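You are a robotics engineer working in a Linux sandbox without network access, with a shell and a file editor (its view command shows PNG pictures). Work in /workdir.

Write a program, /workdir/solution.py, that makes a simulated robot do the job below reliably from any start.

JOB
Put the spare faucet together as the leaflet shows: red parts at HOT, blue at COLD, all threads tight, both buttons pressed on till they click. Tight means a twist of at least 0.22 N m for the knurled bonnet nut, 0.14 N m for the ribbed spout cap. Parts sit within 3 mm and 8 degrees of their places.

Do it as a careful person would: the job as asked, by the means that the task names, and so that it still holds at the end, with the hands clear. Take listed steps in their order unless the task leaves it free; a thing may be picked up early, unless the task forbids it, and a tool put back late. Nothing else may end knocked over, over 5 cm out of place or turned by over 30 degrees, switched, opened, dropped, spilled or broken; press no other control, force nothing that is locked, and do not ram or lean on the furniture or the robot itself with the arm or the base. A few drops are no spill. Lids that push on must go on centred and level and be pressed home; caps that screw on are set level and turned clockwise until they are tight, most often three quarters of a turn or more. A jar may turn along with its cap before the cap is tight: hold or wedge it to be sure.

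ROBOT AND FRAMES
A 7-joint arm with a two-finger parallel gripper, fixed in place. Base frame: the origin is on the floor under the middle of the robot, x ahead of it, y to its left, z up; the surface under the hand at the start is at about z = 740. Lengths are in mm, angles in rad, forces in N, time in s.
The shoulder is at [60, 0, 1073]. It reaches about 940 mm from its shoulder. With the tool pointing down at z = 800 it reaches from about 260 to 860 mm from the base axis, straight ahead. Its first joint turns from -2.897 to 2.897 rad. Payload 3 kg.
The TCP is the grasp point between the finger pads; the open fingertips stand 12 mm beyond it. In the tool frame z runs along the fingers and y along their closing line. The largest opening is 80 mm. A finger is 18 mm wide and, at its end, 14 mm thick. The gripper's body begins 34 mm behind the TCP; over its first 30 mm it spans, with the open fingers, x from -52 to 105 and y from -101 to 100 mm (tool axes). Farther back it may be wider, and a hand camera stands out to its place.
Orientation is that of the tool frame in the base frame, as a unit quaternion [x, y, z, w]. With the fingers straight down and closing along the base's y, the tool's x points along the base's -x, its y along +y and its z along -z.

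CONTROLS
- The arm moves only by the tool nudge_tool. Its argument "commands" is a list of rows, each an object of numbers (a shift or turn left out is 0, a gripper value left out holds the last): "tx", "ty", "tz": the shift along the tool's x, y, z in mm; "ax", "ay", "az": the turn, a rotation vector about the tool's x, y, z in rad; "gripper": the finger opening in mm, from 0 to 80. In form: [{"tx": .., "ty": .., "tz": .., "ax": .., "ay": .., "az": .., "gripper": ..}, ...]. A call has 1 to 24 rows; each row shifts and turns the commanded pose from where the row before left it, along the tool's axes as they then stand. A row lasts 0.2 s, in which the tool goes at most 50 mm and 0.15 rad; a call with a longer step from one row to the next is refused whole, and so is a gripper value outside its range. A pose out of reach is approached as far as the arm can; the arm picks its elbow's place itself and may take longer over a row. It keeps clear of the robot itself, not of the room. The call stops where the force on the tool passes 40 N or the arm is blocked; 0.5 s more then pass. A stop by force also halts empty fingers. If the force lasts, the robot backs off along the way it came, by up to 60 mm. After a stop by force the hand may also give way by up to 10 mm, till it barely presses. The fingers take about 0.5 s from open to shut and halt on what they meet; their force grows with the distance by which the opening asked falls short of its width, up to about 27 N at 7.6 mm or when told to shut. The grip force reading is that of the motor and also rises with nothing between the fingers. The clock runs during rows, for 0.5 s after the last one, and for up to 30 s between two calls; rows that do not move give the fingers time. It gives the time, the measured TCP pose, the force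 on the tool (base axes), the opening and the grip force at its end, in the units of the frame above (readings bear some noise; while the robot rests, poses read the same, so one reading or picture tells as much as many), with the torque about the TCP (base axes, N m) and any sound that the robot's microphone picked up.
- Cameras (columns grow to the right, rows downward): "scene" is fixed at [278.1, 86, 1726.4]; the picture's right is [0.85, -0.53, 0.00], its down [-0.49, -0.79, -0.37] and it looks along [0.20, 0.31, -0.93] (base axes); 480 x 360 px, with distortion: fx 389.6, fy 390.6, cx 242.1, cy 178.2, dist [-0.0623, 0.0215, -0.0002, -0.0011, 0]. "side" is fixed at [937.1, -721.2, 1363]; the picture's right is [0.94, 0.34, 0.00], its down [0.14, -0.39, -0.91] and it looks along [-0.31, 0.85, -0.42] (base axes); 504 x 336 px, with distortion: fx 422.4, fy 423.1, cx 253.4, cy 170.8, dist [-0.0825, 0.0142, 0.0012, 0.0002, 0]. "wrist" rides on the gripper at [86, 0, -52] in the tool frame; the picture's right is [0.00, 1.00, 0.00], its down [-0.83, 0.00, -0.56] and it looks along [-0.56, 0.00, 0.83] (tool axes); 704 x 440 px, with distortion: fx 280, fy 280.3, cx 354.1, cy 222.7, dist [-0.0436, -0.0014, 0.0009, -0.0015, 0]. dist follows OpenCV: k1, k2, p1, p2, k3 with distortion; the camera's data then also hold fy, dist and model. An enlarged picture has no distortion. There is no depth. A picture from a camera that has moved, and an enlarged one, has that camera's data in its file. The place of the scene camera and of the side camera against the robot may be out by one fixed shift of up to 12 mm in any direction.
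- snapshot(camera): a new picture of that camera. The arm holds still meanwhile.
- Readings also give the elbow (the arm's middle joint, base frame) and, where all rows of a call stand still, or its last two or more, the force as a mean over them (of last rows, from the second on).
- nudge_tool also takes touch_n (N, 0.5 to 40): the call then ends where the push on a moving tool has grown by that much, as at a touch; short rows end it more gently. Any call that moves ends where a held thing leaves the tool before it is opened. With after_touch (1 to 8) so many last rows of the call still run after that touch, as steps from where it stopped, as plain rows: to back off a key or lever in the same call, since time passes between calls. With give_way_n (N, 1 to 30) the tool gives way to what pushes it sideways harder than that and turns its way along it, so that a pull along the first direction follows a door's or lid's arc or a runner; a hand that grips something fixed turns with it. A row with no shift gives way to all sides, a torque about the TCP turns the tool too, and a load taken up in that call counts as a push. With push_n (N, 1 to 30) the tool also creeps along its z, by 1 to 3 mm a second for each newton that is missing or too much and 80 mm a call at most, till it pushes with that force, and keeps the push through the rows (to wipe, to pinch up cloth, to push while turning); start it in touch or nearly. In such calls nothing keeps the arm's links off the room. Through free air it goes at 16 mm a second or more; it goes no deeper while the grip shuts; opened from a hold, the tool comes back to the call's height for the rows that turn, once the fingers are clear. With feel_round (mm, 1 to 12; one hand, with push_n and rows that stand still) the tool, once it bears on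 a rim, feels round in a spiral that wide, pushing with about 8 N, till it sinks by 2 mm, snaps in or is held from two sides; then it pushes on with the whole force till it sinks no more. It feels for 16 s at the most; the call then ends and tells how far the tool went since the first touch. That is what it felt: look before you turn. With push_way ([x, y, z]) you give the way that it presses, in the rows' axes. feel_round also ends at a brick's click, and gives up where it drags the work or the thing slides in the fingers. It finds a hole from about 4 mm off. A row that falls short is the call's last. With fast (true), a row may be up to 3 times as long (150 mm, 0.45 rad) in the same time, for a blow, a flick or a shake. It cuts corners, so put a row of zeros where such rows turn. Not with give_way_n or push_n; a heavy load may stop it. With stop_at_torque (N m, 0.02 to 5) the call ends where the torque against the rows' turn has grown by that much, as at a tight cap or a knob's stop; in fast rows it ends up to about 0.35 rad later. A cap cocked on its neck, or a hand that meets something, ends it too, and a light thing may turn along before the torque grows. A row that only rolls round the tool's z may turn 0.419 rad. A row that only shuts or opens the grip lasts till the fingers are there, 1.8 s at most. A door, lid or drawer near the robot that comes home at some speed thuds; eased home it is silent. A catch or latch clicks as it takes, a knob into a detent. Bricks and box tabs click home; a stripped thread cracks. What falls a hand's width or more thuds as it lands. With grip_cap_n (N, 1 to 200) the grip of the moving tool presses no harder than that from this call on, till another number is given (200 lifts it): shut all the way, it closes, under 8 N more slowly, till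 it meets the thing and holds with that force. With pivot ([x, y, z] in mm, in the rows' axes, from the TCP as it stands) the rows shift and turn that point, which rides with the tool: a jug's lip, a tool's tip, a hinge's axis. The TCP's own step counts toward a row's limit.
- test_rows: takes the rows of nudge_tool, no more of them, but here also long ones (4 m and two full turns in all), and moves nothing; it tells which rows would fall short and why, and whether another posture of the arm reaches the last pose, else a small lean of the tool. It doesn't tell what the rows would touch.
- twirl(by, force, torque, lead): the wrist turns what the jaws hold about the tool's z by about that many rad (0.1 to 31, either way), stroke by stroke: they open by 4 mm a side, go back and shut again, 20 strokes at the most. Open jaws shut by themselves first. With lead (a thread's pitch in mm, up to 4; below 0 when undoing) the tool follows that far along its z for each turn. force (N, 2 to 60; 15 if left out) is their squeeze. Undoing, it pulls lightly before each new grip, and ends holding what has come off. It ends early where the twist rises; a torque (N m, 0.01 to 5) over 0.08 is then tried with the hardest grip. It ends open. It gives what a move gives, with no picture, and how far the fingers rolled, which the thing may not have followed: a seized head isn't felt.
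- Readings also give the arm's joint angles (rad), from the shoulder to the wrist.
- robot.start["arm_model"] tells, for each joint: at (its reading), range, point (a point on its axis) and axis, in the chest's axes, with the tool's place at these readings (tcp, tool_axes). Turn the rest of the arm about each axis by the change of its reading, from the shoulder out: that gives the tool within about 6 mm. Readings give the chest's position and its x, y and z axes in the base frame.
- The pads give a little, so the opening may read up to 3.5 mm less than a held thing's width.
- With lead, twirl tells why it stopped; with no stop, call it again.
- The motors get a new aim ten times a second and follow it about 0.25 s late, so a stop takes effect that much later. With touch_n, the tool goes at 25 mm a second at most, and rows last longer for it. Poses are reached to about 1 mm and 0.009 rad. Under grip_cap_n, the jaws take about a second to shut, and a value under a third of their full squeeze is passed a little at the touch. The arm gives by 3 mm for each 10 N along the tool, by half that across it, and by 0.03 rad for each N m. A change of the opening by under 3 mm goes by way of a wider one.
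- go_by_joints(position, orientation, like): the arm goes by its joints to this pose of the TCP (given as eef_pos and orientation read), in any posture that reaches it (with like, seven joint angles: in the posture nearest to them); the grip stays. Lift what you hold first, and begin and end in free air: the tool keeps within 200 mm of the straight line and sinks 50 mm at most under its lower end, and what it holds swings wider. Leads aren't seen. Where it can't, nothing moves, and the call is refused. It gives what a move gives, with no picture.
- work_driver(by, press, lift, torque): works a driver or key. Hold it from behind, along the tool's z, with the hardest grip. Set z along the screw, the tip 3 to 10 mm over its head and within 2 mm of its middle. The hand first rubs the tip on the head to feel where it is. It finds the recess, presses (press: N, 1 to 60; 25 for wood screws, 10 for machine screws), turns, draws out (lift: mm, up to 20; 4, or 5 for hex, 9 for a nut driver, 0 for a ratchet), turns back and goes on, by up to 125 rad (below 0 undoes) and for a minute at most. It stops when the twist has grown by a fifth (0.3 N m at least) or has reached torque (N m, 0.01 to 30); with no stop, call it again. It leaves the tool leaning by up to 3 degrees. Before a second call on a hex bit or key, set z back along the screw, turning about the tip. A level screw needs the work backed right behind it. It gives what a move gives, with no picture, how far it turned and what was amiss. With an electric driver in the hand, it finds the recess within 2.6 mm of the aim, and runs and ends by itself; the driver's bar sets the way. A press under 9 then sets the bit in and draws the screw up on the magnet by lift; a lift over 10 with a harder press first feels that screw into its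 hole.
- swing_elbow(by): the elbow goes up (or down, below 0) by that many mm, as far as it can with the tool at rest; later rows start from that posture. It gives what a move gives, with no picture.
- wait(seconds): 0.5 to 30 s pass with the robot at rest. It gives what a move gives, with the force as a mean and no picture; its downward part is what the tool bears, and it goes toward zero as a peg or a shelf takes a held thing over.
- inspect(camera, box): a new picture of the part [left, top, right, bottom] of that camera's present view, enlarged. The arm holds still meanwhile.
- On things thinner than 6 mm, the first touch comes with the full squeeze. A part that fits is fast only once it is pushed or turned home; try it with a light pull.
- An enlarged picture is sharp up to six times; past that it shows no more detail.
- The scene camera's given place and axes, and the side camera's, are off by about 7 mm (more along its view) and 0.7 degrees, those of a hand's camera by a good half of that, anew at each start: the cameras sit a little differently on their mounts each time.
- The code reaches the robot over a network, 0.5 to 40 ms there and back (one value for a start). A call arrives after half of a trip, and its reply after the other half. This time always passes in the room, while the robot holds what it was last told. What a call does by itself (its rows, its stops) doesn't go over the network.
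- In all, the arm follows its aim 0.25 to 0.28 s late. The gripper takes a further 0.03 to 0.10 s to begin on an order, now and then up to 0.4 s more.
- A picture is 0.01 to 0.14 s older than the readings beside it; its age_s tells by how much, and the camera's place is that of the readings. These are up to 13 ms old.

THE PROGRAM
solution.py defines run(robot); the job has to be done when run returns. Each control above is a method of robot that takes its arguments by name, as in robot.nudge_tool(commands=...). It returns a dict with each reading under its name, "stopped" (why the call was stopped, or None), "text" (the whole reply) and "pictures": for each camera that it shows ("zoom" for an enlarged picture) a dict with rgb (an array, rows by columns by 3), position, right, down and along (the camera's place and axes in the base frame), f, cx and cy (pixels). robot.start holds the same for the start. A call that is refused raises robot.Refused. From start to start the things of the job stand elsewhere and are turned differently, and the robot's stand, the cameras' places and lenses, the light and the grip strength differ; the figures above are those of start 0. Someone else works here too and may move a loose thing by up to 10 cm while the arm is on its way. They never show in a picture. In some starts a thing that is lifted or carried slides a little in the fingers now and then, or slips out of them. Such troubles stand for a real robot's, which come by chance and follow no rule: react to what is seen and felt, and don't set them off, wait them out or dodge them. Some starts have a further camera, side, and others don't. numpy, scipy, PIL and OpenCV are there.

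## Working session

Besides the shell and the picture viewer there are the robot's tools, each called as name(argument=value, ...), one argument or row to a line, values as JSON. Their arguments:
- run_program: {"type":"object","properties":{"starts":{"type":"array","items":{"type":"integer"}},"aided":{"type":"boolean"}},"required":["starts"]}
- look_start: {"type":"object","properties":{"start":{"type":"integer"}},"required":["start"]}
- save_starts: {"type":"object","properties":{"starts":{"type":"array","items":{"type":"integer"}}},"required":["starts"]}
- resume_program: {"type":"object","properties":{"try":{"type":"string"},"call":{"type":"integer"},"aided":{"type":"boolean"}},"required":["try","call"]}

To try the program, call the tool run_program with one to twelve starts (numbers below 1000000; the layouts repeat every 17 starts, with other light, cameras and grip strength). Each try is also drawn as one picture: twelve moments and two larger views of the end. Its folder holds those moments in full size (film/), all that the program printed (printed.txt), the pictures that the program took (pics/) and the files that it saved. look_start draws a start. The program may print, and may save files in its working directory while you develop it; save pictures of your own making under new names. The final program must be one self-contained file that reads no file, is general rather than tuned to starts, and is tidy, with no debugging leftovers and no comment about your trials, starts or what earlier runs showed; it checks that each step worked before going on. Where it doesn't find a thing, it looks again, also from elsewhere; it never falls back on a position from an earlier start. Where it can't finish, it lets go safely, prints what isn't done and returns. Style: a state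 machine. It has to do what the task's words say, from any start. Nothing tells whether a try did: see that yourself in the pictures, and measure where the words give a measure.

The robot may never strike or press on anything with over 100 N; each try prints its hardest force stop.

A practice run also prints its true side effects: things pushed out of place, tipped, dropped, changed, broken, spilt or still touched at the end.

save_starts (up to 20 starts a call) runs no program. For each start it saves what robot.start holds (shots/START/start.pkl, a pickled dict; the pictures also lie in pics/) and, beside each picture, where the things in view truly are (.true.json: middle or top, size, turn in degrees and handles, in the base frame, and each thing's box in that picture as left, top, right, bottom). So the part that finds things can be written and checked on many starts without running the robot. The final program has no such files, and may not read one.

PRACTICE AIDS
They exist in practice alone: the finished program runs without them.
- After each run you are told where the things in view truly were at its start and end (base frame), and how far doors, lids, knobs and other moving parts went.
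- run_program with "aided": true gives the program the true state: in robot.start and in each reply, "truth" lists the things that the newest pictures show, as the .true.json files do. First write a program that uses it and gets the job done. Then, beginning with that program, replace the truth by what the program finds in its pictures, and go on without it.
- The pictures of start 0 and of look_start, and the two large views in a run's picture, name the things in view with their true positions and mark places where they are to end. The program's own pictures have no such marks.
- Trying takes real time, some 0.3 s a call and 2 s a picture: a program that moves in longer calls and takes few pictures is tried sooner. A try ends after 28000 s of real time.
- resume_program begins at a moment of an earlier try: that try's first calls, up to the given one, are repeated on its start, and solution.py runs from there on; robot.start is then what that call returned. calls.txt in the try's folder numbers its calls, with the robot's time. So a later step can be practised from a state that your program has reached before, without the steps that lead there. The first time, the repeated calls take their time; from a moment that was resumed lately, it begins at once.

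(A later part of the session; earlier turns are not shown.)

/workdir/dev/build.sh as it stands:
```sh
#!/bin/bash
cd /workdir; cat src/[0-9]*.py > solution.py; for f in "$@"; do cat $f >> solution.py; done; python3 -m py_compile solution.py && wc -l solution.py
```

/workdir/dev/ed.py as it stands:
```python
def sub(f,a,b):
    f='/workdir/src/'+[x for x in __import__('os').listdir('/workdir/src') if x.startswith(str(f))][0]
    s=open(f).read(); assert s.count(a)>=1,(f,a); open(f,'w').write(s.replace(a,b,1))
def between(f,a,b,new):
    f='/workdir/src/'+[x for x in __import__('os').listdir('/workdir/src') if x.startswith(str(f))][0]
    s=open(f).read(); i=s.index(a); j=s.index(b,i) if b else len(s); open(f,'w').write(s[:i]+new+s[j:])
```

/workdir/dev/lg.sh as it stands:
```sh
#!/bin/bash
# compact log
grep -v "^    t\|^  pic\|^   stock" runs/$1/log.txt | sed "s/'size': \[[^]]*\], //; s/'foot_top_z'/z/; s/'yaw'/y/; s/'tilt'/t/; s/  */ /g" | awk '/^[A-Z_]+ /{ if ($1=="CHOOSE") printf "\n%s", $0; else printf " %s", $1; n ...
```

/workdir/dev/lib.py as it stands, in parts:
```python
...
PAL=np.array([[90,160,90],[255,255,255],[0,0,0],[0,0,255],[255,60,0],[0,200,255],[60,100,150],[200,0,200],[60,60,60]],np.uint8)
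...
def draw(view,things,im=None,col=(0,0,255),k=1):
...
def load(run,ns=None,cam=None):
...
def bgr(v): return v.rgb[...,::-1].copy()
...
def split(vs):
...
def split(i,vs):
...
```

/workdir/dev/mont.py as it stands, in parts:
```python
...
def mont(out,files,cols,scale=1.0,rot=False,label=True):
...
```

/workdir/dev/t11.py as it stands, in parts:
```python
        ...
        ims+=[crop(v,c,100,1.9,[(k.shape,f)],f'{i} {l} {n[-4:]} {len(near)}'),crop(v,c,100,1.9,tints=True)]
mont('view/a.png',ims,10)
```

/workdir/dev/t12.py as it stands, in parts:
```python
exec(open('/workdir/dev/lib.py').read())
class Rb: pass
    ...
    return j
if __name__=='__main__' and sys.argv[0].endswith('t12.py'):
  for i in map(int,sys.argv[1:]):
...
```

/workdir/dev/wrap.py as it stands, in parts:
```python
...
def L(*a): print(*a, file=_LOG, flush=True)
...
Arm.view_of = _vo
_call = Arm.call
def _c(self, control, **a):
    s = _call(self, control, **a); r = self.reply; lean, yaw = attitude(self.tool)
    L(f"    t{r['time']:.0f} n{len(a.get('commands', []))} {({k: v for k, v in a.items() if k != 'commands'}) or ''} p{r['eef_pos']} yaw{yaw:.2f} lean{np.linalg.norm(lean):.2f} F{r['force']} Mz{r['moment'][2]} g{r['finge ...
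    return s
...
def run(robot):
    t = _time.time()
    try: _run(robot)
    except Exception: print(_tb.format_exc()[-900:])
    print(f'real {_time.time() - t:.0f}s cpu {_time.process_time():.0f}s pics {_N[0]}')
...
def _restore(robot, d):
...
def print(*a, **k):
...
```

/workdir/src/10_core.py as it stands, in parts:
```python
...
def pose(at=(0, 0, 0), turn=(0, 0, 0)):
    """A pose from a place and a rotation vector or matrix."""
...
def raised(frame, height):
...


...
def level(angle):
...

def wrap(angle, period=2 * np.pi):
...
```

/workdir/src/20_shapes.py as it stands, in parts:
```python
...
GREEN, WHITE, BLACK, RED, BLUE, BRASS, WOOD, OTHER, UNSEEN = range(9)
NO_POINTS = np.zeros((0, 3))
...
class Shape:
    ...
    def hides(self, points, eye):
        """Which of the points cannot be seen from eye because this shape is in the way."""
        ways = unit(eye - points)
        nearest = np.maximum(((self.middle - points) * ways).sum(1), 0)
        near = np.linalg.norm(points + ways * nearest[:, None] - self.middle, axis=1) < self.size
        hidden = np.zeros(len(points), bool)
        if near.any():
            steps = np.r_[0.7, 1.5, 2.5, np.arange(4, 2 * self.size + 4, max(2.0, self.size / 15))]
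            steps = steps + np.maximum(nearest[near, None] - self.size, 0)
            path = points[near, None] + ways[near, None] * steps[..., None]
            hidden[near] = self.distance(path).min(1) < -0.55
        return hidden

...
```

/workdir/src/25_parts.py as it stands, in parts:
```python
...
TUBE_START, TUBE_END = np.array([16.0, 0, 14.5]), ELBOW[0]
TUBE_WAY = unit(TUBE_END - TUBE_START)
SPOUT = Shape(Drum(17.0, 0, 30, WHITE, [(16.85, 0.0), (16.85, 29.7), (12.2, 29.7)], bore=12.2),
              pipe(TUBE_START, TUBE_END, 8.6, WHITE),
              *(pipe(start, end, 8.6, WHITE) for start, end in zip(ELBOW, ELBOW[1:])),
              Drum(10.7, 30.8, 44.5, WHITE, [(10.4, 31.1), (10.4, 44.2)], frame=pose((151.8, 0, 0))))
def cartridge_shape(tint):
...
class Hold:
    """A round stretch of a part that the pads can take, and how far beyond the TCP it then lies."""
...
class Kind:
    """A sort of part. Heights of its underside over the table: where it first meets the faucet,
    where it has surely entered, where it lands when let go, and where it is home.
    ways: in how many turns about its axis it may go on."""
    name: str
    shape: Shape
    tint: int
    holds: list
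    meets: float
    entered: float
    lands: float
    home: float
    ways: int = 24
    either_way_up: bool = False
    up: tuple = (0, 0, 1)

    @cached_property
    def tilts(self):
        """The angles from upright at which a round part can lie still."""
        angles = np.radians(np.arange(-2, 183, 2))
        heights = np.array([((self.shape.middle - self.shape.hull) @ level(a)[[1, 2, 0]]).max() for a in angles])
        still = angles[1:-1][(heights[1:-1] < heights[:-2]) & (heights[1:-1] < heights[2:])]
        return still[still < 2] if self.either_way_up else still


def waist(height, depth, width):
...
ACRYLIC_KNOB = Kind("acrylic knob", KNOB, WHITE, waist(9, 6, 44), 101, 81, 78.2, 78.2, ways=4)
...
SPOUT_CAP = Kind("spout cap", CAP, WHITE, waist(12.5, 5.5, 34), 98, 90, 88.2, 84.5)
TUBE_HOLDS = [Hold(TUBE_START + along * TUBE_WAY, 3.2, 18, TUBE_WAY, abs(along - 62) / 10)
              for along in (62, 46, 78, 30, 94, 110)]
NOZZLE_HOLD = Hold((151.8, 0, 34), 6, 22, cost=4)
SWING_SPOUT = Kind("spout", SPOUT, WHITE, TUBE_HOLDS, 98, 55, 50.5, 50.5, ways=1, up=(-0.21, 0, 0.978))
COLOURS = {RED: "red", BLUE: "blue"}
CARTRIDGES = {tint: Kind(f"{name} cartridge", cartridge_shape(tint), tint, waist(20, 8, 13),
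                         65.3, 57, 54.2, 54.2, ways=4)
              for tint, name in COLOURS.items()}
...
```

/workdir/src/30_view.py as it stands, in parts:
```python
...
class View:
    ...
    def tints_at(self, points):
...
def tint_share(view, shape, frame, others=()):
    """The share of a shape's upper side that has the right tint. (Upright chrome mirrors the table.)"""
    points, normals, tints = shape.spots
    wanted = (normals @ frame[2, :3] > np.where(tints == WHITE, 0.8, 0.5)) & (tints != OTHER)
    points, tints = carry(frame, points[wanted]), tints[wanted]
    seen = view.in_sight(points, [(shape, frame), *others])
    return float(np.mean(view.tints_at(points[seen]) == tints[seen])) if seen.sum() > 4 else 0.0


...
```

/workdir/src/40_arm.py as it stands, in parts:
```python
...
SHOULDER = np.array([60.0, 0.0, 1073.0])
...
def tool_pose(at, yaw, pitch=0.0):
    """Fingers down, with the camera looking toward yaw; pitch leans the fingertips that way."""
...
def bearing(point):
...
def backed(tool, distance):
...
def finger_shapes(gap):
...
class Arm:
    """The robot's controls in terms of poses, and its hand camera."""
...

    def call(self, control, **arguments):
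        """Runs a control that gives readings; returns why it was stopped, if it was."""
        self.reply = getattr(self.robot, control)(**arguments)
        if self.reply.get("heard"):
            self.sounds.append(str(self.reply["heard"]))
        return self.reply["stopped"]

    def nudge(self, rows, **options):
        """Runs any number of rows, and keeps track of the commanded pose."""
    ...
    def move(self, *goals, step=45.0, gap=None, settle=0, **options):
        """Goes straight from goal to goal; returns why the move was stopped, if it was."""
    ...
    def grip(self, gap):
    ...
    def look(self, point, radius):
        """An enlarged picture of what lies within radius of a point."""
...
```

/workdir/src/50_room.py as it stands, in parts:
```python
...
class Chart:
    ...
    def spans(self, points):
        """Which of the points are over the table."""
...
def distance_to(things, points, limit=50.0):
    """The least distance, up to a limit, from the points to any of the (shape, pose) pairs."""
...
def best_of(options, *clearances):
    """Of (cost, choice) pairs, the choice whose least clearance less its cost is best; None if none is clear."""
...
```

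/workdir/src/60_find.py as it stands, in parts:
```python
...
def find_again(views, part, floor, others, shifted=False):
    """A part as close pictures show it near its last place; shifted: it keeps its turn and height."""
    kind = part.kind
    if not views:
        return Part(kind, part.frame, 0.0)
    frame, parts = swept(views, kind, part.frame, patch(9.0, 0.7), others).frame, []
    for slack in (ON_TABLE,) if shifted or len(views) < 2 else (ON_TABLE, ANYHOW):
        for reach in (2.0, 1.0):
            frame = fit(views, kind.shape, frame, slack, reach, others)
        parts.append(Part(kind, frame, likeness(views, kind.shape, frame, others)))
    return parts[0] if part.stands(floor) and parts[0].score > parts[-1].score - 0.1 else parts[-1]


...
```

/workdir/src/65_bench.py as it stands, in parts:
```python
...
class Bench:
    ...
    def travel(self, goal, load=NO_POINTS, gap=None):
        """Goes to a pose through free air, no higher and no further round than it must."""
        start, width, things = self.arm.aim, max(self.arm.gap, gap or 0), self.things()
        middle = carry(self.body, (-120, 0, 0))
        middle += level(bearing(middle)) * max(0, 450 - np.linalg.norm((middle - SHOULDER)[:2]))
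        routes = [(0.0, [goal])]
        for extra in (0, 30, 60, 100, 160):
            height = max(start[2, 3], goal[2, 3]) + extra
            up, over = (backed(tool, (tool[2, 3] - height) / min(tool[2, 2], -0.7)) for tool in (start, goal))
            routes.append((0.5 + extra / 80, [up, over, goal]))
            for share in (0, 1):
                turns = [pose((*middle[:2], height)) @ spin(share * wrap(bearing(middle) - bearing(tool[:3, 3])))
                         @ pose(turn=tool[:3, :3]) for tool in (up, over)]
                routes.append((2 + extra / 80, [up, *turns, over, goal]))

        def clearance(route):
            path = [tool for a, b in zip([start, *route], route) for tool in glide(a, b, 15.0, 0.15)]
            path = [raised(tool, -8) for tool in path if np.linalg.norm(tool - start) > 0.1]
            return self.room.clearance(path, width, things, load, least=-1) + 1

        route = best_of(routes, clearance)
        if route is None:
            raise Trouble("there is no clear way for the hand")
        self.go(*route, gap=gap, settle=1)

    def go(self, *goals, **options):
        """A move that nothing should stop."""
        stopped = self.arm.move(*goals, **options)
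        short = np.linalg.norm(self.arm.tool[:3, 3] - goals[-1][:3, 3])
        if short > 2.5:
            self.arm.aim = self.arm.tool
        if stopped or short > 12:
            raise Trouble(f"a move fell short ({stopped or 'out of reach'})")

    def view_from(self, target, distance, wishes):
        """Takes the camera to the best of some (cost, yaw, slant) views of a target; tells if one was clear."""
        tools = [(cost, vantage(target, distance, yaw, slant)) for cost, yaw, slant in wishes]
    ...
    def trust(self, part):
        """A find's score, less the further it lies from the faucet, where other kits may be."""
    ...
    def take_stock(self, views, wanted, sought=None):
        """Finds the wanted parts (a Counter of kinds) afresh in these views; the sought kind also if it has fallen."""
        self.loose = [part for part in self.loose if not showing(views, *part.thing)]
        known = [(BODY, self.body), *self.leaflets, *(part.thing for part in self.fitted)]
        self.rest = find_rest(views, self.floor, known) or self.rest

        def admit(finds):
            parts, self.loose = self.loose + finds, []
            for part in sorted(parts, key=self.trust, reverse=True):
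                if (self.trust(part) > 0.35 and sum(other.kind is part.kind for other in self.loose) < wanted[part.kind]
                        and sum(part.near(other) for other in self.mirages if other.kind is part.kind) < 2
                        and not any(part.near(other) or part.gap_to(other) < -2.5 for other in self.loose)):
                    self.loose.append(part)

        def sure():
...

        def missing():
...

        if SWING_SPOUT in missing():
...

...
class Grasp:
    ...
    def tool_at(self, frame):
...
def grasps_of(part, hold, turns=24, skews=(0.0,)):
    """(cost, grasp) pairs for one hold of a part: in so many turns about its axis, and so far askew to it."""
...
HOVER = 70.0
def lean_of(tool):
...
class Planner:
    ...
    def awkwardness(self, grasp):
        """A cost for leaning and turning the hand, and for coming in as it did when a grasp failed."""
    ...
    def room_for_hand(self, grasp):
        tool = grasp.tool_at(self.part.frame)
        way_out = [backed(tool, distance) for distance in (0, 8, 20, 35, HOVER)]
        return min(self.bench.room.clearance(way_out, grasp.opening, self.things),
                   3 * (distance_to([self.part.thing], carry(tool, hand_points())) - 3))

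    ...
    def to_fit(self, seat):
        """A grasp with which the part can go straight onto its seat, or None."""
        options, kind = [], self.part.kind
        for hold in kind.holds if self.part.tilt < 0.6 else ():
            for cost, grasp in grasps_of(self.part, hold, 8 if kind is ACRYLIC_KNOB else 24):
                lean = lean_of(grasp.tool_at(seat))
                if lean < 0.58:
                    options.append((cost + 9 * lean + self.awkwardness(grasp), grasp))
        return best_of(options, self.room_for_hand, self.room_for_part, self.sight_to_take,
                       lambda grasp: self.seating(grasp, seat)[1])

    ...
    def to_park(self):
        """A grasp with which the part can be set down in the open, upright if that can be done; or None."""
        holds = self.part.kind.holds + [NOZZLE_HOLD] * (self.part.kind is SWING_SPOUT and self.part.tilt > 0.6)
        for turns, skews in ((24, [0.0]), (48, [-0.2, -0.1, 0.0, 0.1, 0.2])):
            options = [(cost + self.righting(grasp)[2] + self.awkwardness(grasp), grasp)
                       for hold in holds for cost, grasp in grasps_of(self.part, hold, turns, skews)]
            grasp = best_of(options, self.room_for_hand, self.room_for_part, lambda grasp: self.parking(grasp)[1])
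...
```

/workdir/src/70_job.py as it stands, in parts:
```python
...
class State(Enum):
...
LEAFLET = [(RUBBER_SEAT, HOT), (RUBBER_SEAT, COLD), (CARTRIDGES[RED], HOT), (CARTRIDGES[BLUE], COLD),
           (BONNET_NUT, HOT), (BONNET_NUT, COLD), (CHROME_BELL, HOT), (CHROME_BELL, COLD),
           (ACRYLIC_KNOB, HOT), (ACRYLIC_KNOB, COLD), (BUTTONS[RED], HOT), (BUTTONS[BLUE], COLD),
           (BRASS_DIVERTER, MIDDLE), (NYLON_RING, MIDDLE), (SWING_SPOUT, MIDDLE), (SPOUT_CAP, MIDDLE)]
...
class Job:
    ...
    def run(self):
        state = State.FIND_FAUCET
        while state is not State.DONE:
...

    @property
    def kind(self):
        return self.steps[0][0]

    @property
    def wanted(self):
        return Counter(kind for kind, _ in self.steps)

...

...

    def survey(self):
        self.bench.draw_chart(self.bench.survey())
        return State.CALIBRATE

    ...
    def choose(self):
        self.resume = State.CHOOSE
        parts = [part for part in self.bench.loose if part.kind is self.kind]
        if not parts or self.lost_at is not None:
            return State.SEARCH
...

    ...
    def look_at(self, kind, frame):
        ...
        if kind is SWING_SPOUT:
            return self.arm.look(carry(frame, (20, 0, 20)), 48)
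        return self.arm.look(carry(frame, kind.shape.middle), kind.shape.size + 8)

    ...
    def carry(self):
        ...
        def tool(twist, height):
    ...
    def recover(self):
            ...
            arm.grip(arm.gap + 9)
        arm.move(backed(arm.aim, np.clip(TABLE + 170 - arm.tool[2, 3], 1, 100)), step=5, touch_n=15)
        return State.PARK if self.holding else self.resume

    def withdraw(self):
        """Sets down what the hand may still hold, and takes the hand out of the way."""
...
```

```bash
cd /workdir; awk '/^GRASP spout call/,/^CHOOSE spout cap/' runs/015_start0/log.txt | cut -c1-200 | head -40; cat > dev/show.py <<'EOF'
exec(open('/workdir/dev/lib.py').read())
KINDS={k.name:k for k,_ in LEAFLET}
def show(items,cols=4,w=440,tints=False,out='view/a.png',over=True):
    ims=[]
    for run,ns in items:
        notes=pickle.load(open(f'runs/{run}/notes.pkl','rb')) if os.path.exists(f'runs/{run}/notes.pkl') else {}
        for v in load(run,ns):
            im=bgr(v)
            if v.number in notes and over: im=draw(v,[(KINDS[notes[v.number][0]].shape,notes[v.number][1])])
            for im in [im]+[PAL[v.tints]]*tints:
                im=cv2.resize(im,(w,w*440//704),interpolation=cv2.INTER_AREA); cv2.putText(im,f'{run} {v.number}',(2,12),0,.45,(0,255,255)); ims.append(im)
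    mont(out,ims,cols)
if __name__=='__main__' and sys.argv[0].endswith('show.py'):
    items=[]; o={}
    for a in sys.argv[1:]:
        if '=' in a: o[a.split('=')[0]]=int(a.split('=')[1])
        elif '_' in a: items.append((a,[]))
        elif '-' in a: items[-1][1].extend(range(int(a.split('-')[0]),int(a.split('-')[1])+1))
        else: items[-1][1].append(int(a))
    show(items,**o)
EOF
grep -A8 "^APPROACH" runs/015_start0/log.txt | grep "pic.*look_at\|APPROACH" | awk '{printf "%s ", $2}'
```

```text
GRASP spout call727
    t1037 n1  p[445.2, 224.0, 797.2] yaw0.20 lean0.19 F[0.0, 1.2, -0.9] Mz-0.03 g32.5/0.0  
    t1039 n7 {'touch_n': 5} p[452.2, 225.7, 765.3] yaw0.20 lean0.19 F[0.7, 0.1, -0.8] Mz-0.01 g32.5/0.1  
    t1039 n1  p[449.9, 225.5, 764.3] yaw0.20 lean0.19 F[-0.1, -0.9, -1.4] Mz0.02 g32.5/0.1  
    t1040 n1  p[450.4, 224.7, 764.2] yaw0.19 lean0.19 F[0.5, -0.2, 0.3] Mz0.01 g32.5/0.1  
    t1041 n1  p[451.1, 224.3, 764.4] yaw0.19 lean0.19 F[-0.2, 0.2, 0.0] Mz-0.03 g32.5/0.1  
    t1042 n1  p[451.8, 225.3, 764.3] yaw0.20 lean0.19 F[-0.1, -0.4, 0.6] Mz0.01 g32.5/0.1  
    t1043 n1  p[451.8, 225.2, 764.3] yaw0.20 lean0.19 F[0.0, -0.6, 1.9] Mz-0.03 g16.5/27.4  
  pic 193 by look_at
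    t1044 n4  p[437.0, 221.9, 832.8] yaw0.20 lean0.19 F[0.6, -0.4, -1.7] Mz0.0 g16.5/26.9  
  => held [-74.58  -0.92  35.4 ] [ 0.03  0.04 -1.  ] 32 
CARRY spout call736
    t1046 n4  p[535.5, 254.9, 904.0] yaw-0.00 lean0.05 F[0.5, -0.4, -2.2] Mz0.02 g16.5/27.2  
    t1046 n2  p[536.9, 255.2, 887.2] yaw-0.00 lean0.05 F[-0.5, 0.0, -0.6] Mz-0.06 g16.5/27.7  
  pic 194 by look_at
  inhand [0. 0. 0.] [0. 0. 0.] 0.95 -> 0.95
  => held [-74.58  -0.92  35.4 ] [ 0.03  0.04 -1.  ] 32 
INSERT spout call739
    t1048 n2  p[536.8, 255.2, 878.9] yaw-0.00 lean0.05 F[-0.2, 0.3, -1.6] Mz0.0 g16.5/27.1  
    t1049 n1  p[536.8, 255.3, 879.5] yaw-0.00 lean0.05 F[-1.3, -0.2, -1.4] Mz0.01 g16.5/26.4  
    t1049 n1  p[535.7, 255.8, 879.6] yaw-0.01 lean0.05 F[-0.7, -0.5, -2.5] Mz0.02 g16.5/26.8  
    t1050 n1  p[536.7, 255.1, 880.5] yaw-0.01 lean0.05 F[0.0, 0.5, -1.1] Mz-0.01 g16.5/27.3  
    t1051 n1  p[536.6, 255.1, 880.4] yaw-0.01 lean0.05 F[0.4, -0.2, -1.1] Mz-0.02 g16.5/26.7  
    t1054 n22 {'touch_n': 6} p[536.4, 254.7, 858.3] yaw-0.00 lean0.04 F[-0.8, -0.3, -1.9] Mz-0.01 g16.5/27.4  stopped in row 12: the force on the tool changed by as much as was ask
    t1062 n3 {'push_n': 8, 'feel_round': 3, 'push_way': [-0.028054281456367843, -0.033927409496756086, 0.9990304740981661]} p[531.4, 256.1, 807.1] yaw-0.01 lean0.11 F[-1.0, -0.9, -0.2] Mz-0.01 g16.5/2
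    t1064 n4 {'touch_n': 6} p[531.8, 256.5, 816.4] yaw-0.01 lean0.11 F[0.1, 0.3, -1.1] Mz-0.01 g16.5/27.2  
    t1065 n1  p[531.8, 256.4, 816.0] yaw-0.01 lean0.11 F[0.2, -0.9, 0.1] Mz-0.01 g25.6/0.0  
    t1066 n4  p[527.6, 254.2, 861.4] yaw-0.01 lean0.11 F[-0.5, -0.2, -1.1] Mz-0.01 g25.6/0.0  
CHECK spout call749
  pic 195 by look_at
    t1069 n8  p[613.1, 250.7, 938.0] yaw-0.87 lean0.01 F[-0.7, 0.2, 0.3] Mz0.02 g80.1/0.0  
  pic 196 by look_round
    t1073 n16  p[612.5, 260.3, 938.2] yaw1.04 lean0.00 F[-0.6, 0.6, -0.3] Mz0.0 g80.1/0.1  
  pic 197 by look_round
    t1076 n16  p[604.1, 256.4, 938.7] yaw2.94 lean0.00 F[-0.1, -0.3, -0.2] Mz0.02 g80.1/0.0  
  pic 198 by look_round
  => part spout [609.96 255.01 791.71] yaw179.9 tilt0.0 h51.4 score 0.32 TRUE d[ 5.21  1.11 22.17] {'size': [34.0, 180.0, 67.0], 'yaw': -85.0, 'tilt': 46, 'foot_top_z': [714.0, 890.0]}
NEXT_STEP spout call756
CHOOSE spout cap call756
rubber 30 rubber 34 rubber 38 rubber 44 rubber 51 rubber 55 rubber 59 rubber 63 rubber 67 rubber 71 rubber 75 rubber 79 rubber 90 red 99 blue 105 bonnet 112 bonnet 123 chrome 134 chrome 141 acrylic 148 acrylic 155 156 red 162 blue 170 diverter 178 179 nylon 185 spout 192 spout 201 spout 207 spout 213 spout 219 spout 225 spout 231 spout 237 spout 243 spout 249 spout 255 spout 261 spout 267 spout 273 spout 279 spout 285 spout 291 spout 297 
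```

```bash
cd /workdir; python3 dev/show.py 015_start0 30 34 79 199 200 201 194 197 tints=1
```

```text
(no output)
```

View /workdir/view/a.png

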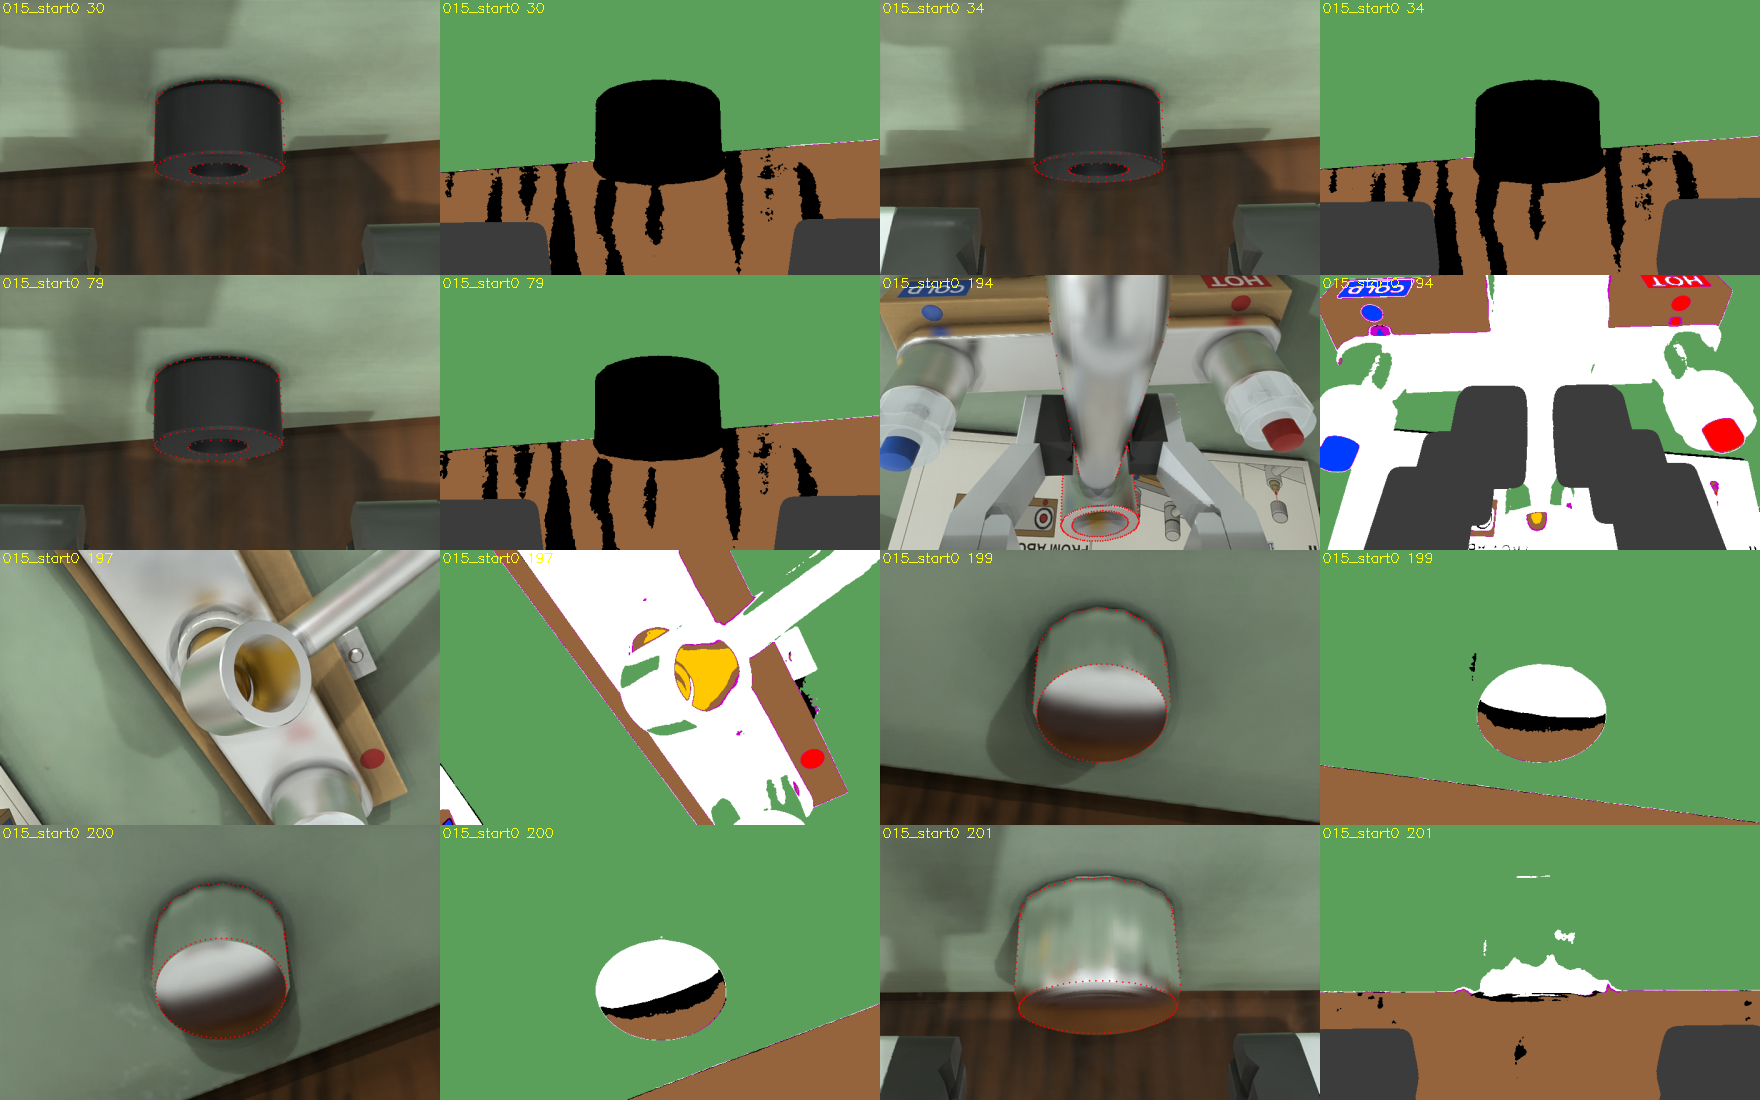

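```bash
cd /workdir; python3 - <<'EOF'
exec(open('/workdir/dev/ed.py').read())
sub(20,'''            steps = steps + np.maximum(nearest[near, None] - self.size, 0)
''','''            steps = np.minimum(steps + np.maximum(nearest[near, None] - self.size, 0),
                               np.linalg.norm(eye - points[near, None], axis=2))
''')
between(25,"TUBE_HOLDS = [","COLOURS =",'''TUBE_HOLDS = [Hold(TUBE_START + along * TUBE_WAY, 3.2, 18, TUBE_WAY, abs(along - 46) / 10)
              for along in (30, 46, 62, 78, 94, 110)]
SWING_SPOUT = Kind("spout", SPOUT, WHITE, [Hold((0, 0, 20), 4, 34), Hold((151.8, 0, 34), 6, 22, cost=4), *TUBE_HOLDS],
                   98, 56, 50.5, 50.5, ways=1, up=(-0.21, 0, 0.978))
''')
sub(25,'''cartridge_shape(tint), tint, waist(20, 8, 13),
                         65.3''','''cartridge_shape(tint), tint, waist(20, 8, 13) + waist(25, 3, 13),
                         65.3''')
sub(25,'''    ways: in how many turns about its axis it may go on."""''','''    It is put on by the first of its holds, and in so many ways (turns about its axis)."""''')
between(65,"        options, kind = [], self.part.kind\n","        return best_of(options, self.room_for_hand, self.room_for_part, self.sight",'''        options, kind = [], self.part.kind
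        for cost, grasp in grasps_of(self.part, kind.holds[0], 8 if kind is ACRYLIC_KNOB else 24):
            lean = lean_of(grasp.tool_at(seat))
            if lean < 0.58 and self.part.tilt < 0.6:
                options.append((cost + 9 * lean + self.awkwardness(grasp), grasp))
''')
sub(65,'''        holds = self.part.kind.holds + [NOZZLE_HOLD] * (self.part.kind is SWING_SPOUT and self.part.tilt > 0.6)
''','')
sub(65,"for hold in holds for cost, grasp","for hold in self.part.kind.holds for cost, grasp")
sub(65,'''        way_out = [backed(tool, distance) for distance in (0, 8, 20, 35, HOVER)]
        return min(''','''        shut = np.concatenate([finger.skin for finger in finger_shapes(round(grasp.width))])
        if distance_to([self.part.thing], carry(tool, shut)) < -2:
            return -np.inf
        way_out = [backed(tool, distance) for distance in (0, 8, 20, 35, HOVER)]
        return min(''')
sub(65,'''        self.go(*route, gap=gap, settle=1)
''','''        self.go(*route, gap=gap, settle=1)
        if self.arm.contortion > 0.45:
            self.arm.call("swing_elbow", by=300)

    def unwind(self, load=NO_POINTS):
        """Gives a contorted arm its plain posture back, high over the table."""
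        if self.arm.contortion > 1.1:
            toward = bearing(carry(self.body, (0, -250, 0)))
            self.travel(tool_pose(SHOULDER + 430 * level(toward), toward), load)
            self.arm.call("go_by_joints", position=self.arm.reply["eef_pos"],
                          orientation=self.arm.reply["orientation"], like=[toward, -0.3, 0, 2.4, 0, 1.1, 0])
            self.arm.aim = self.arm.tool
''')
sub(40,'''    def call(self''','''    @property
    def contortion(self):
        """How far the upper arm has rolled away from the posture with the elbow on top."""
        return abs(self.reply["joint angles"][2])

    def call(self''')
sub(70,'''        self.resume = State.CHOOSE
        parts =''','''        self.resume = State.CHOOSE
        self.bench.unwind()
        parts =''')
sub(70,'''step=5, touch_n=15)
''','''step=5, touch_n=15)
        if self.bench.chart:
            self.bench.unwind(self.load if self.holding else NO_POINTS)
''')
sub(70,'''    def survey(self):
''','''    def survey(self):
        self.resume = State.SURVEY
''')
sub(30,'''    """The share of a shape's upper side that has the right tint. (Upright chrome mirrors the table.)"""''','''    """The share of a shape's upper side that has the right tint; chrome may mirror a dark wall."""''')
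sub(30,'''    return float(np.mean(view.tints_at(points[seen]) == tints[seen])) if seen.sum() > 4 else 0.0
''','''    if seen.sum() < 5:
        return 0.0
    shown, tints = view.tints_at(points[seen]), tints[seen]
    return float(np.mean((shown == tints) + 0.6 * (tints == WHITE) * np.isin(shown, (WOOD, BLACK))))
''')
sub(65,'''        self.loose = [part for part in self.loose if not showing''','''        if not views:
            return
        self.loose = [part for part in self.loose if not showing''')
sub(65,"if (self.trust(part) > 0.35 and sum(","if (self.trust(part) > 0.35 and self.chart.spans(part.middle)\n                        and sum(")
sub(70,'''            return self.arm.look(carry(frame, (20, 0, 20)), 48)''','''            return self.arm.look(carry(frame, (10, 0, 18)), 42)''')
s=open('/workdir/dev/wrap.py').read()
s=s.replace('''p{r['eef_pos']} yaw{yaw:.2f}''','''p{r['eef_pos']} e{self.tool[:3, 3] - _aim(self, a)[:3, 3]} j3 {r['joint angles'][2]:.1f} yaw{yaw:.2f}''').replace("r.get('heard') or '', (s or '')[:70])","r.get('heard') or '', (s or '')[:70], *[v for k, v in r.items() if 'reach' in k and control != 'swing_elbow'])").replace("if k != 'commands'})","if k not in ('commands', 'push_way')})")
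s=s.replace("_call = Arm.call","""def _aim(self, a):
    f = self.aim
    for row in a.get('commands', []): f = f @ pose([row.get(k, 0) for k in ("tx", "ty", "tz")], [row.get(k, 0) for k in ("ax", "ay", "az")])
    return f
_call = Arm.call""")
s=s.replace("print(_tb.format_exc()[-900:])","L(_tb.format_exc()); print('CRASH', _tb.format_exc()[-200:])")
open('/workdir/dev/wrap.py','w').write(s)
EOF
cat > dev/rs.py <<'EOF'
import sys,base64,os
run,call=sys.argv[1],int(sys.argv[2]); state=sys.argv[3] if len(sys.argv)>3 else 'CHOOSE'
d=base64.b64encode(open(f'/workdir/runs/{run}/s{call:04d}.pkl','rb').read()).decode()
open('/tmp/rs.py','w').write(f'''
import base64
_D=_pk.loads(base64.b64decode("{d}")); _CALLS[0]={call}
def _before(j): pass
def _run(robot):
    j=_restore(robot,_D); j.resume=State.{state}
    if not _before(j): j.run()
''')
os.system('/workdir/dev/build.sh dev/wrap.py /tmp/rs.py '+' '.join(sys.argv[4:]))
EOF
sed -i 's/        state = State.FIND_FAUCET$/        state = self.resume/' src/70_job.py
cat > dev/x1.py <<'EOF'
def _before(j):
    a=j.arm; L('EXP')
    a.move(raised(a.aim,80),settle=1)
    for k in range(4): a.nudge([{}])
    for k in range(8): a.nudge([{'tz':.3}])
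    for k in range(8): a.nudge([{'tz':4.}])
    for k in range(8): a.nudge([{'tz':-2.}]*2,touch_n=6)
    for k in range(6): a.nudge([{'tx':.5}])
    for k in range(3): a.grip(40+k*5)
EOF
python3 dev/rs.py 015_start0 718 CHOOSE dev/x1.py
```

```text
2248 solution.py
```

resume_program(
  try="015_start0",
  call=718,
  aided=true,
)

```text
start 0: the program ran to its end; ended at 1453 s after 334 calls; force stops 1, the hardest at 40 N; side effects: none; picture: runs/018_start0/film.png
truly, at the start (base frame, mm): rubber seat middle [662.0, 538.0, 745.0], turned 119.0 degrees; red cartridge middle [667.0, 271.0, 763.0], turned -68.0 degrees; chrome bell middle [486.0, 314.0, 757.0], turned 82.0 degrees; acrylic knob middle [682.0, 363.0, 751.0], turned 72.0 degrees; rubber seat middle [404.0, 124.0, 745.0], turned -82.0 degrees; blue cartridge middle [569.0, 501.0, 763.0], turned -129.0 degrees; chrome bell middle [683.0, 105.0, 757.0], turned -69.0 degrees; acrylic knob middle [528.0, -3.0, 751.0], turned 104.0 degrees; brass diverter middle [622.0, 71.0, 755.0], turned -9.0 degrees; nylon ring middle [386.0, 450.0, 744.0], turned 7.0 degrees; swing spout middle [453.0, 225.0, 761.0], turned -79.0 degrees; knurled bonnet nut middle [487.0, 489.0, 747.0], turned 132.0 degrees; red button middle [473.0, 381.0, 747.0], turned 127.0 degrees; knurled bonnet nut middle [541.0, 73.0, 747.0], turned 3.0 degrees; blue button middle [393.0, 74.0, 747.0], turned -173.0 degrees; ribbed spout cap middle [416.0, 520.0, 751.0], turned 48.0 degrees
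truly, at the end (base frame, mm): rubber seat middle [610.0, 154.0, 789.0], turned 121.0 degrees; red cartridge middle [610.0, 357.0, 817.0], turned -90.0 degrees; chrome bell middle [610.0, 153.0, 801.0], turned 66.0 degrees; acrylic knob middle [610.0, 153.0, 829.0], turned 88.0 degrees; rubber seat middle [610.0, 356.0, 789.0], turned -62.0 degrees; blue cartridge middle [610.0, 153.0, 817.0], turned 180.0 degrees; chrome bell middle [610.0, 356.0, 801.0], turned -39.0 degrees; acrylic knob middle [610.0, 357.0, 829.0], turned -178.0 degrees; brass diverter middle [610.0, 255.0, 823.0], turned 6.0 degrees; nylon ring middle [610.0, 255.0, 789.0], turned 7.0 degrees; swing spout middle [536.0, 255.0, 824.0], turned -90.0 degrees; knurled bonnet nut middle [610.0, 153.0, 806.0], turned 89.0 degrees; red button middle [610.0, 357.0, 841.0], turned 113.0 degrees; knurled bonnet nut middle [610.0, 357.0, 806.0], turned 23.0 degrees; blue button middle [610.0, 153.0, 841.0], turned -173.0 degrees; ribbed spout cap middle [610.0, 255.0, 836.0], turned 19.0 degrees
CHECK: the spout sits too high
CHECK: the spout sits too high
CHECK: the spout sits too high
CHECK: the spout sits too high
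CHECK: the spout sits too high
CHECK: the spout sits too high
CHECK: the spout sits too high
The faucet is put together.
real 427s cpu 30s pics 45
```

```bash
cd /workdir; sed -n 1,40p runs/018_start0/log.txt | sed 's/ j3.*//; s/  */ /g'; dev/lg.sh 018_start0 | cut -c1-1200
```

```text
EXP
 t1020 n3 p[612.5, 254.5, 929.9] e[2.01 0.02 1.2 ]
 t1021 n1 p[612.5, 254.5, 929.6] e[2.01 0.02 0.9 ]
 t1022 n1 p[612.5, 254.5, 929.6] e[2.01 0.02 0.9 ]
 t1023 n1 p[612.5, 254.5, 929.6] e[2.01 0.02 0.9 ]
 t1023 n1 p[612.5, 254.5, 929.6] e[2.01 0.02 0.9 ]
 t1024 n1 p[611.5, 255.1, 929.5] e[1.01 0.62 1.1 ]
 t1025 n1 p[611.3, 254.5, 929.0] e[0.81 0.02 0.9 ]
 t1026 n1 p[610.6, 255.2, 928.1] e[0.11 0.72 0.3 ]
 t1026 n1 p[610.7, 255.2, 928.2] e[0.2 0.72 0.7 ]
 t1027 n1 p[610.8, 253.6, 927.9] e[ 0.3 -0.87 0.7 ]
 t1028 n1 p[610.8, 253.7, 928.0] e[ 0.3 -0.77 1.1 ]
 t1029 n1 p[610.8, 253.7, 927.9] e[ 0.3 -0.77 1.3 ]
 t1029 n1 p[610.8, 253.9, 926.8] e[ 0.29 -0.57 0.5 ]
 t1030 n1 p[610.1, 254.3, 922.7] e[-0.43 -0.15 0.4 ]
 t1031 n1 p[610.1, 254.3, 918.8] e[-0.46 -0.14 0.5 ]
 t1032 n1 p[610.4, 254.0, 915.1] e[-0.19 -0.42 0.8 ]
 t1032 n1 p[610.5, 253.9, 911.4] e[-0.12 -0.51 1.1 ]
 t1033 n1 p[610.9, 254.1, 906.7] e[ 0.26 -0.29 0.4 ]
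 t1034 n1 p[611.1, 253.9, 902.1] e[ 0.43 -0.47 -0.2 ]
 t1034 n1 p[611.0, 253.9, 898.1] e[ 0.3 -0.46 -0.2 ]
 t1035 n1 p[610.7, 253.8, 895.0] e[-0.03 -0.54 0.7 ]
 t1036 n2 {'touch_n': 6} p[610.7, 253.8, 898.4] e[ 0. -0.56 0.1 ]
 t1037 n2 {'touch_n': 6} p[610.9, 253.5, 902.6] e[ 0.23 -0.87 0.3 ]
 t1038 n2 {'touch_n': 6} p[611.5, 254.4, 907.7] e[0.86 0.01 1.4 ]
 t1039 n2 {'touch_n': 6} p[610.2, 254.6, 910.7] e[-0.42 0.19 0.4 ]
 t1040 n2 {'touch_n': 6} p[609.6, 253.7, 915.1] e[-0.99 -0.72 0.8 ]
 t1041 n2 {'touch_n': 6} p[610.1, 254.3, 919.0] e[-0.46 -0.14 0.7 ]
 t1042 n2 {'touch_n': 6} p[609.7, 254.2, 922.3] e[-0.83 -0.25 0. ]
 t1043 n2 {'touch_n': 6} p[609.6, 254.2, 927.4] e[-0.91 -0.27 1.1 ]
 t1043 n1 p[610.5, 253.5, 927.5] e[-0.25 -0.54 1.2 ]
 t1044 n1 p[609.8, 252.9, 927.3] e[-1.2 -0.7 0.99]
 t1045 n1 p[609.9, 252.9, 927.3] e[-1.35 -0.27 0.99]
 t1046 n1 p[611.5, 253.1, 927.3] e[-0. 0.36 0.99]
 t1046 n1 p[611.4, 253.1, 927.3] e[-0.35 0.8 0.98]
 t1047 n1 p[612.0, 252.5, 926.3] e[-0. 0.63 -0.02]
 t1048 n1 p[612.0, 252.2, 927.3] e[-0. 0.33 0.98]
 t1049 n1 p[612.0, 252.1, 927.3] e[-0. 0.23 0.98]
 t1050 n1 p[612.0, 252.2, 927.3] e[-0. 0.33 0.98]
CHOOSE spout call756
EXP
CHOOSE spout call756 LOCATE ag[ 0.18 -0.09 -0.03] 0.90 [530.06 239.92 743.26] yaw-168.3 tilt12.5 h3.0 score 0.90 TRUE d[ 0.45 0.27 -1.51] {y: -79.0, t: 12, z: [709.0, 813.0]} PLAN => held [-0.55 -0. 23.99] [ 0.03 -0. -1. ] 48  APPROACH ag[ 0.48 -0.11 0. ] 0.98 GRASP => held [-1.08 -0.27 24.22] [ 0.03 0. -1. ] 48  CARRY inhand [0. 0. 0.] [0. 0. 0.] 0.94 -> 0.94 => held [-1.08 -0.27 24.22] [ 0.03 0. -1. ] 48  INSERT CHECK!! CHECK: the spout sits too high [609.88 254.92 793.02] yaw179.7 tilt0.0 h52.8 score 0.89 TRUE d[1.13 0.31 1.48] {y: -90.0, t: 2, z: [788.0, 861.0]} RETAKE CARRY inhand [-0.72 0.13 -0.78] [-0. -0.05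 -0.01] 0.73 -> 0.96 => held [-1.8 -0.14 23.44] [ 0.08 -0. -1. ] 48  CARRY inhand [0. 0. 0.] [0. 0. 0.] 0.96 -> 0.96 => held [-1.8 -0.14 23.44] [ 0.08 -0. -1. ] 48  INSERT CHECK!! CHECK: the spout sits too high [609.94 254.92 792.97] yaw179.8 tilt0.0 h52.7 score 0.90 TRUE d[1.19 0.17 1.43] {y: -90.0, t: 2, z: [788.0, 861.0]} RETAKE CARRY inhand [-0.74 0.06 -0.45] [-0. -0.05 -0.01] 0.81 -> 0.96 => held [-2.54 -0.09 22.99] [ 0.13 -0. -0.99] 48  CARRY inhand [0. 0. 0.] [0. 0. 0.] 0.96 -> 0.96 => held [-2.54 -0.09 22.99] [ 0.13 -0. -0.99] 48  INSERT CHECK!! CHECK: the spout s
CHOOSE spout call876 LOCATE ag[ 0.01 -0.25 0.4 ] 0.91 [500.25 447.69 743.31] yaw-90.4 tilt12.5 h3.0 score 0.91 TRUE d[-0.32 0.64 -1.75] {y: 0.0, t: 12, z: [709.0, 812.0]} PLAN => held [-0.57 0. 23.99] [ 0.03 0. -1. ] 48  APPROACH ag[-0.02 0.28 0. ] 0.98 GRASP => held [-1.08 -0.01 24. ] [ 0.03 -0.01 -1. ] 48  CARRY inhand [0. 0. 0.] [0. 0. 0.] 0.91 -> 0.91 => held [-1.08 -0.01 24. ] [ 0.03 -0.01 -1. ] 48  INSERT CHECK!! CHECK: the spout sits too high [609.88 255.12 793.08] yaw-180.0 tilt0.0 h52.8 score 0.91 TRUE d[1.13 0.06 1.55] {y: -90.0, t: 2, z: [788.0, 861.0]} RETAKE CARRY inhand [-0.68 -0.05 -0.57] [ 0. -0.05 0. ] 0.76 -> 0.93 => held [-1.77 -0.06 23.43] [ 0.07 -0.01 -1. ] 48  CARRY inhand [0. 0. 0.] [0. 0. 0.] 0.94 -> 0.94 => held [-1.77 -0.06 23.43] [ 0.07 -0.01 -1. ] 48  INSERT CHECK!! CHECK: the spout sits too high [610.04 254.82 793.48] yaw179.9 tilt0.0 h53.2 score 0.90 TRUE d[ 1.29 -0.01 1.95] {y: -90.0, t: 2, z: [788.0, 861.0]} RETAKE CARRY inhand [-0.51 0.01 0.43] [ 0. -0.04 -0. ] 0.75 -> 0.94 => held [-2.27 -0.05 23.86] [ 0.12 -0.01 -0.99] 48  CARRY inhand [0. 0. 0.] [0. 0. 0.] 0.94 -> 0.94 => held [-2.27 -0.05 23.86] [ 0.12 -0.01 -0.99] 48  INSERT CHECK!! CHECK: the 
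CHOOSE spout cap call971 LOCATE ag[-0.34 -0.1 0. ] 0.80 [415.74 520.28 740.27] yaw0.0 tilt0.0 h0.0 score 0.80 TRUE d[-0.26 0.28 0.02] {y: 48.0, t: 0, z: [740.0, 763.0]} PLAN => held [ 4.79 0. 17.49] [-0.37 0. -0.93] 48  APPROACH ag[ 0.29 -0.17 0. ] 0.65 GRASP => held [ 4.65 -0.09 17.38] [-0.38 -0. -0.93] 48  CARRY inhand [0. 0. 0.] [0. 0. 0.] 0.66 -> 0.66 => held [ 4.65 -0.09 17.38] [-0.38 -0. -0.93] 48  INSERT CHECK [610.16 254.91 828.91] yaw-30.0 tilt0.0 h88.6 score 0.87 TRUE d[ 0.16 -0.09 -0.34] {y: 18.0, t: 0, z: [829.0, 852.0]} SCREW [609.9 255.01 824.38] yaw-30.0 tilt0.0 h84.1 score 0.92 TRUE d[-0.1 0.01 -0.87] {y: 19.0, t: 0, z: [824.0, 847.0]} NEXT_STEP AIM_SPOUT WITHDRAW!! The faucet is put together.!! real 427s cpu 30s pics 45
```

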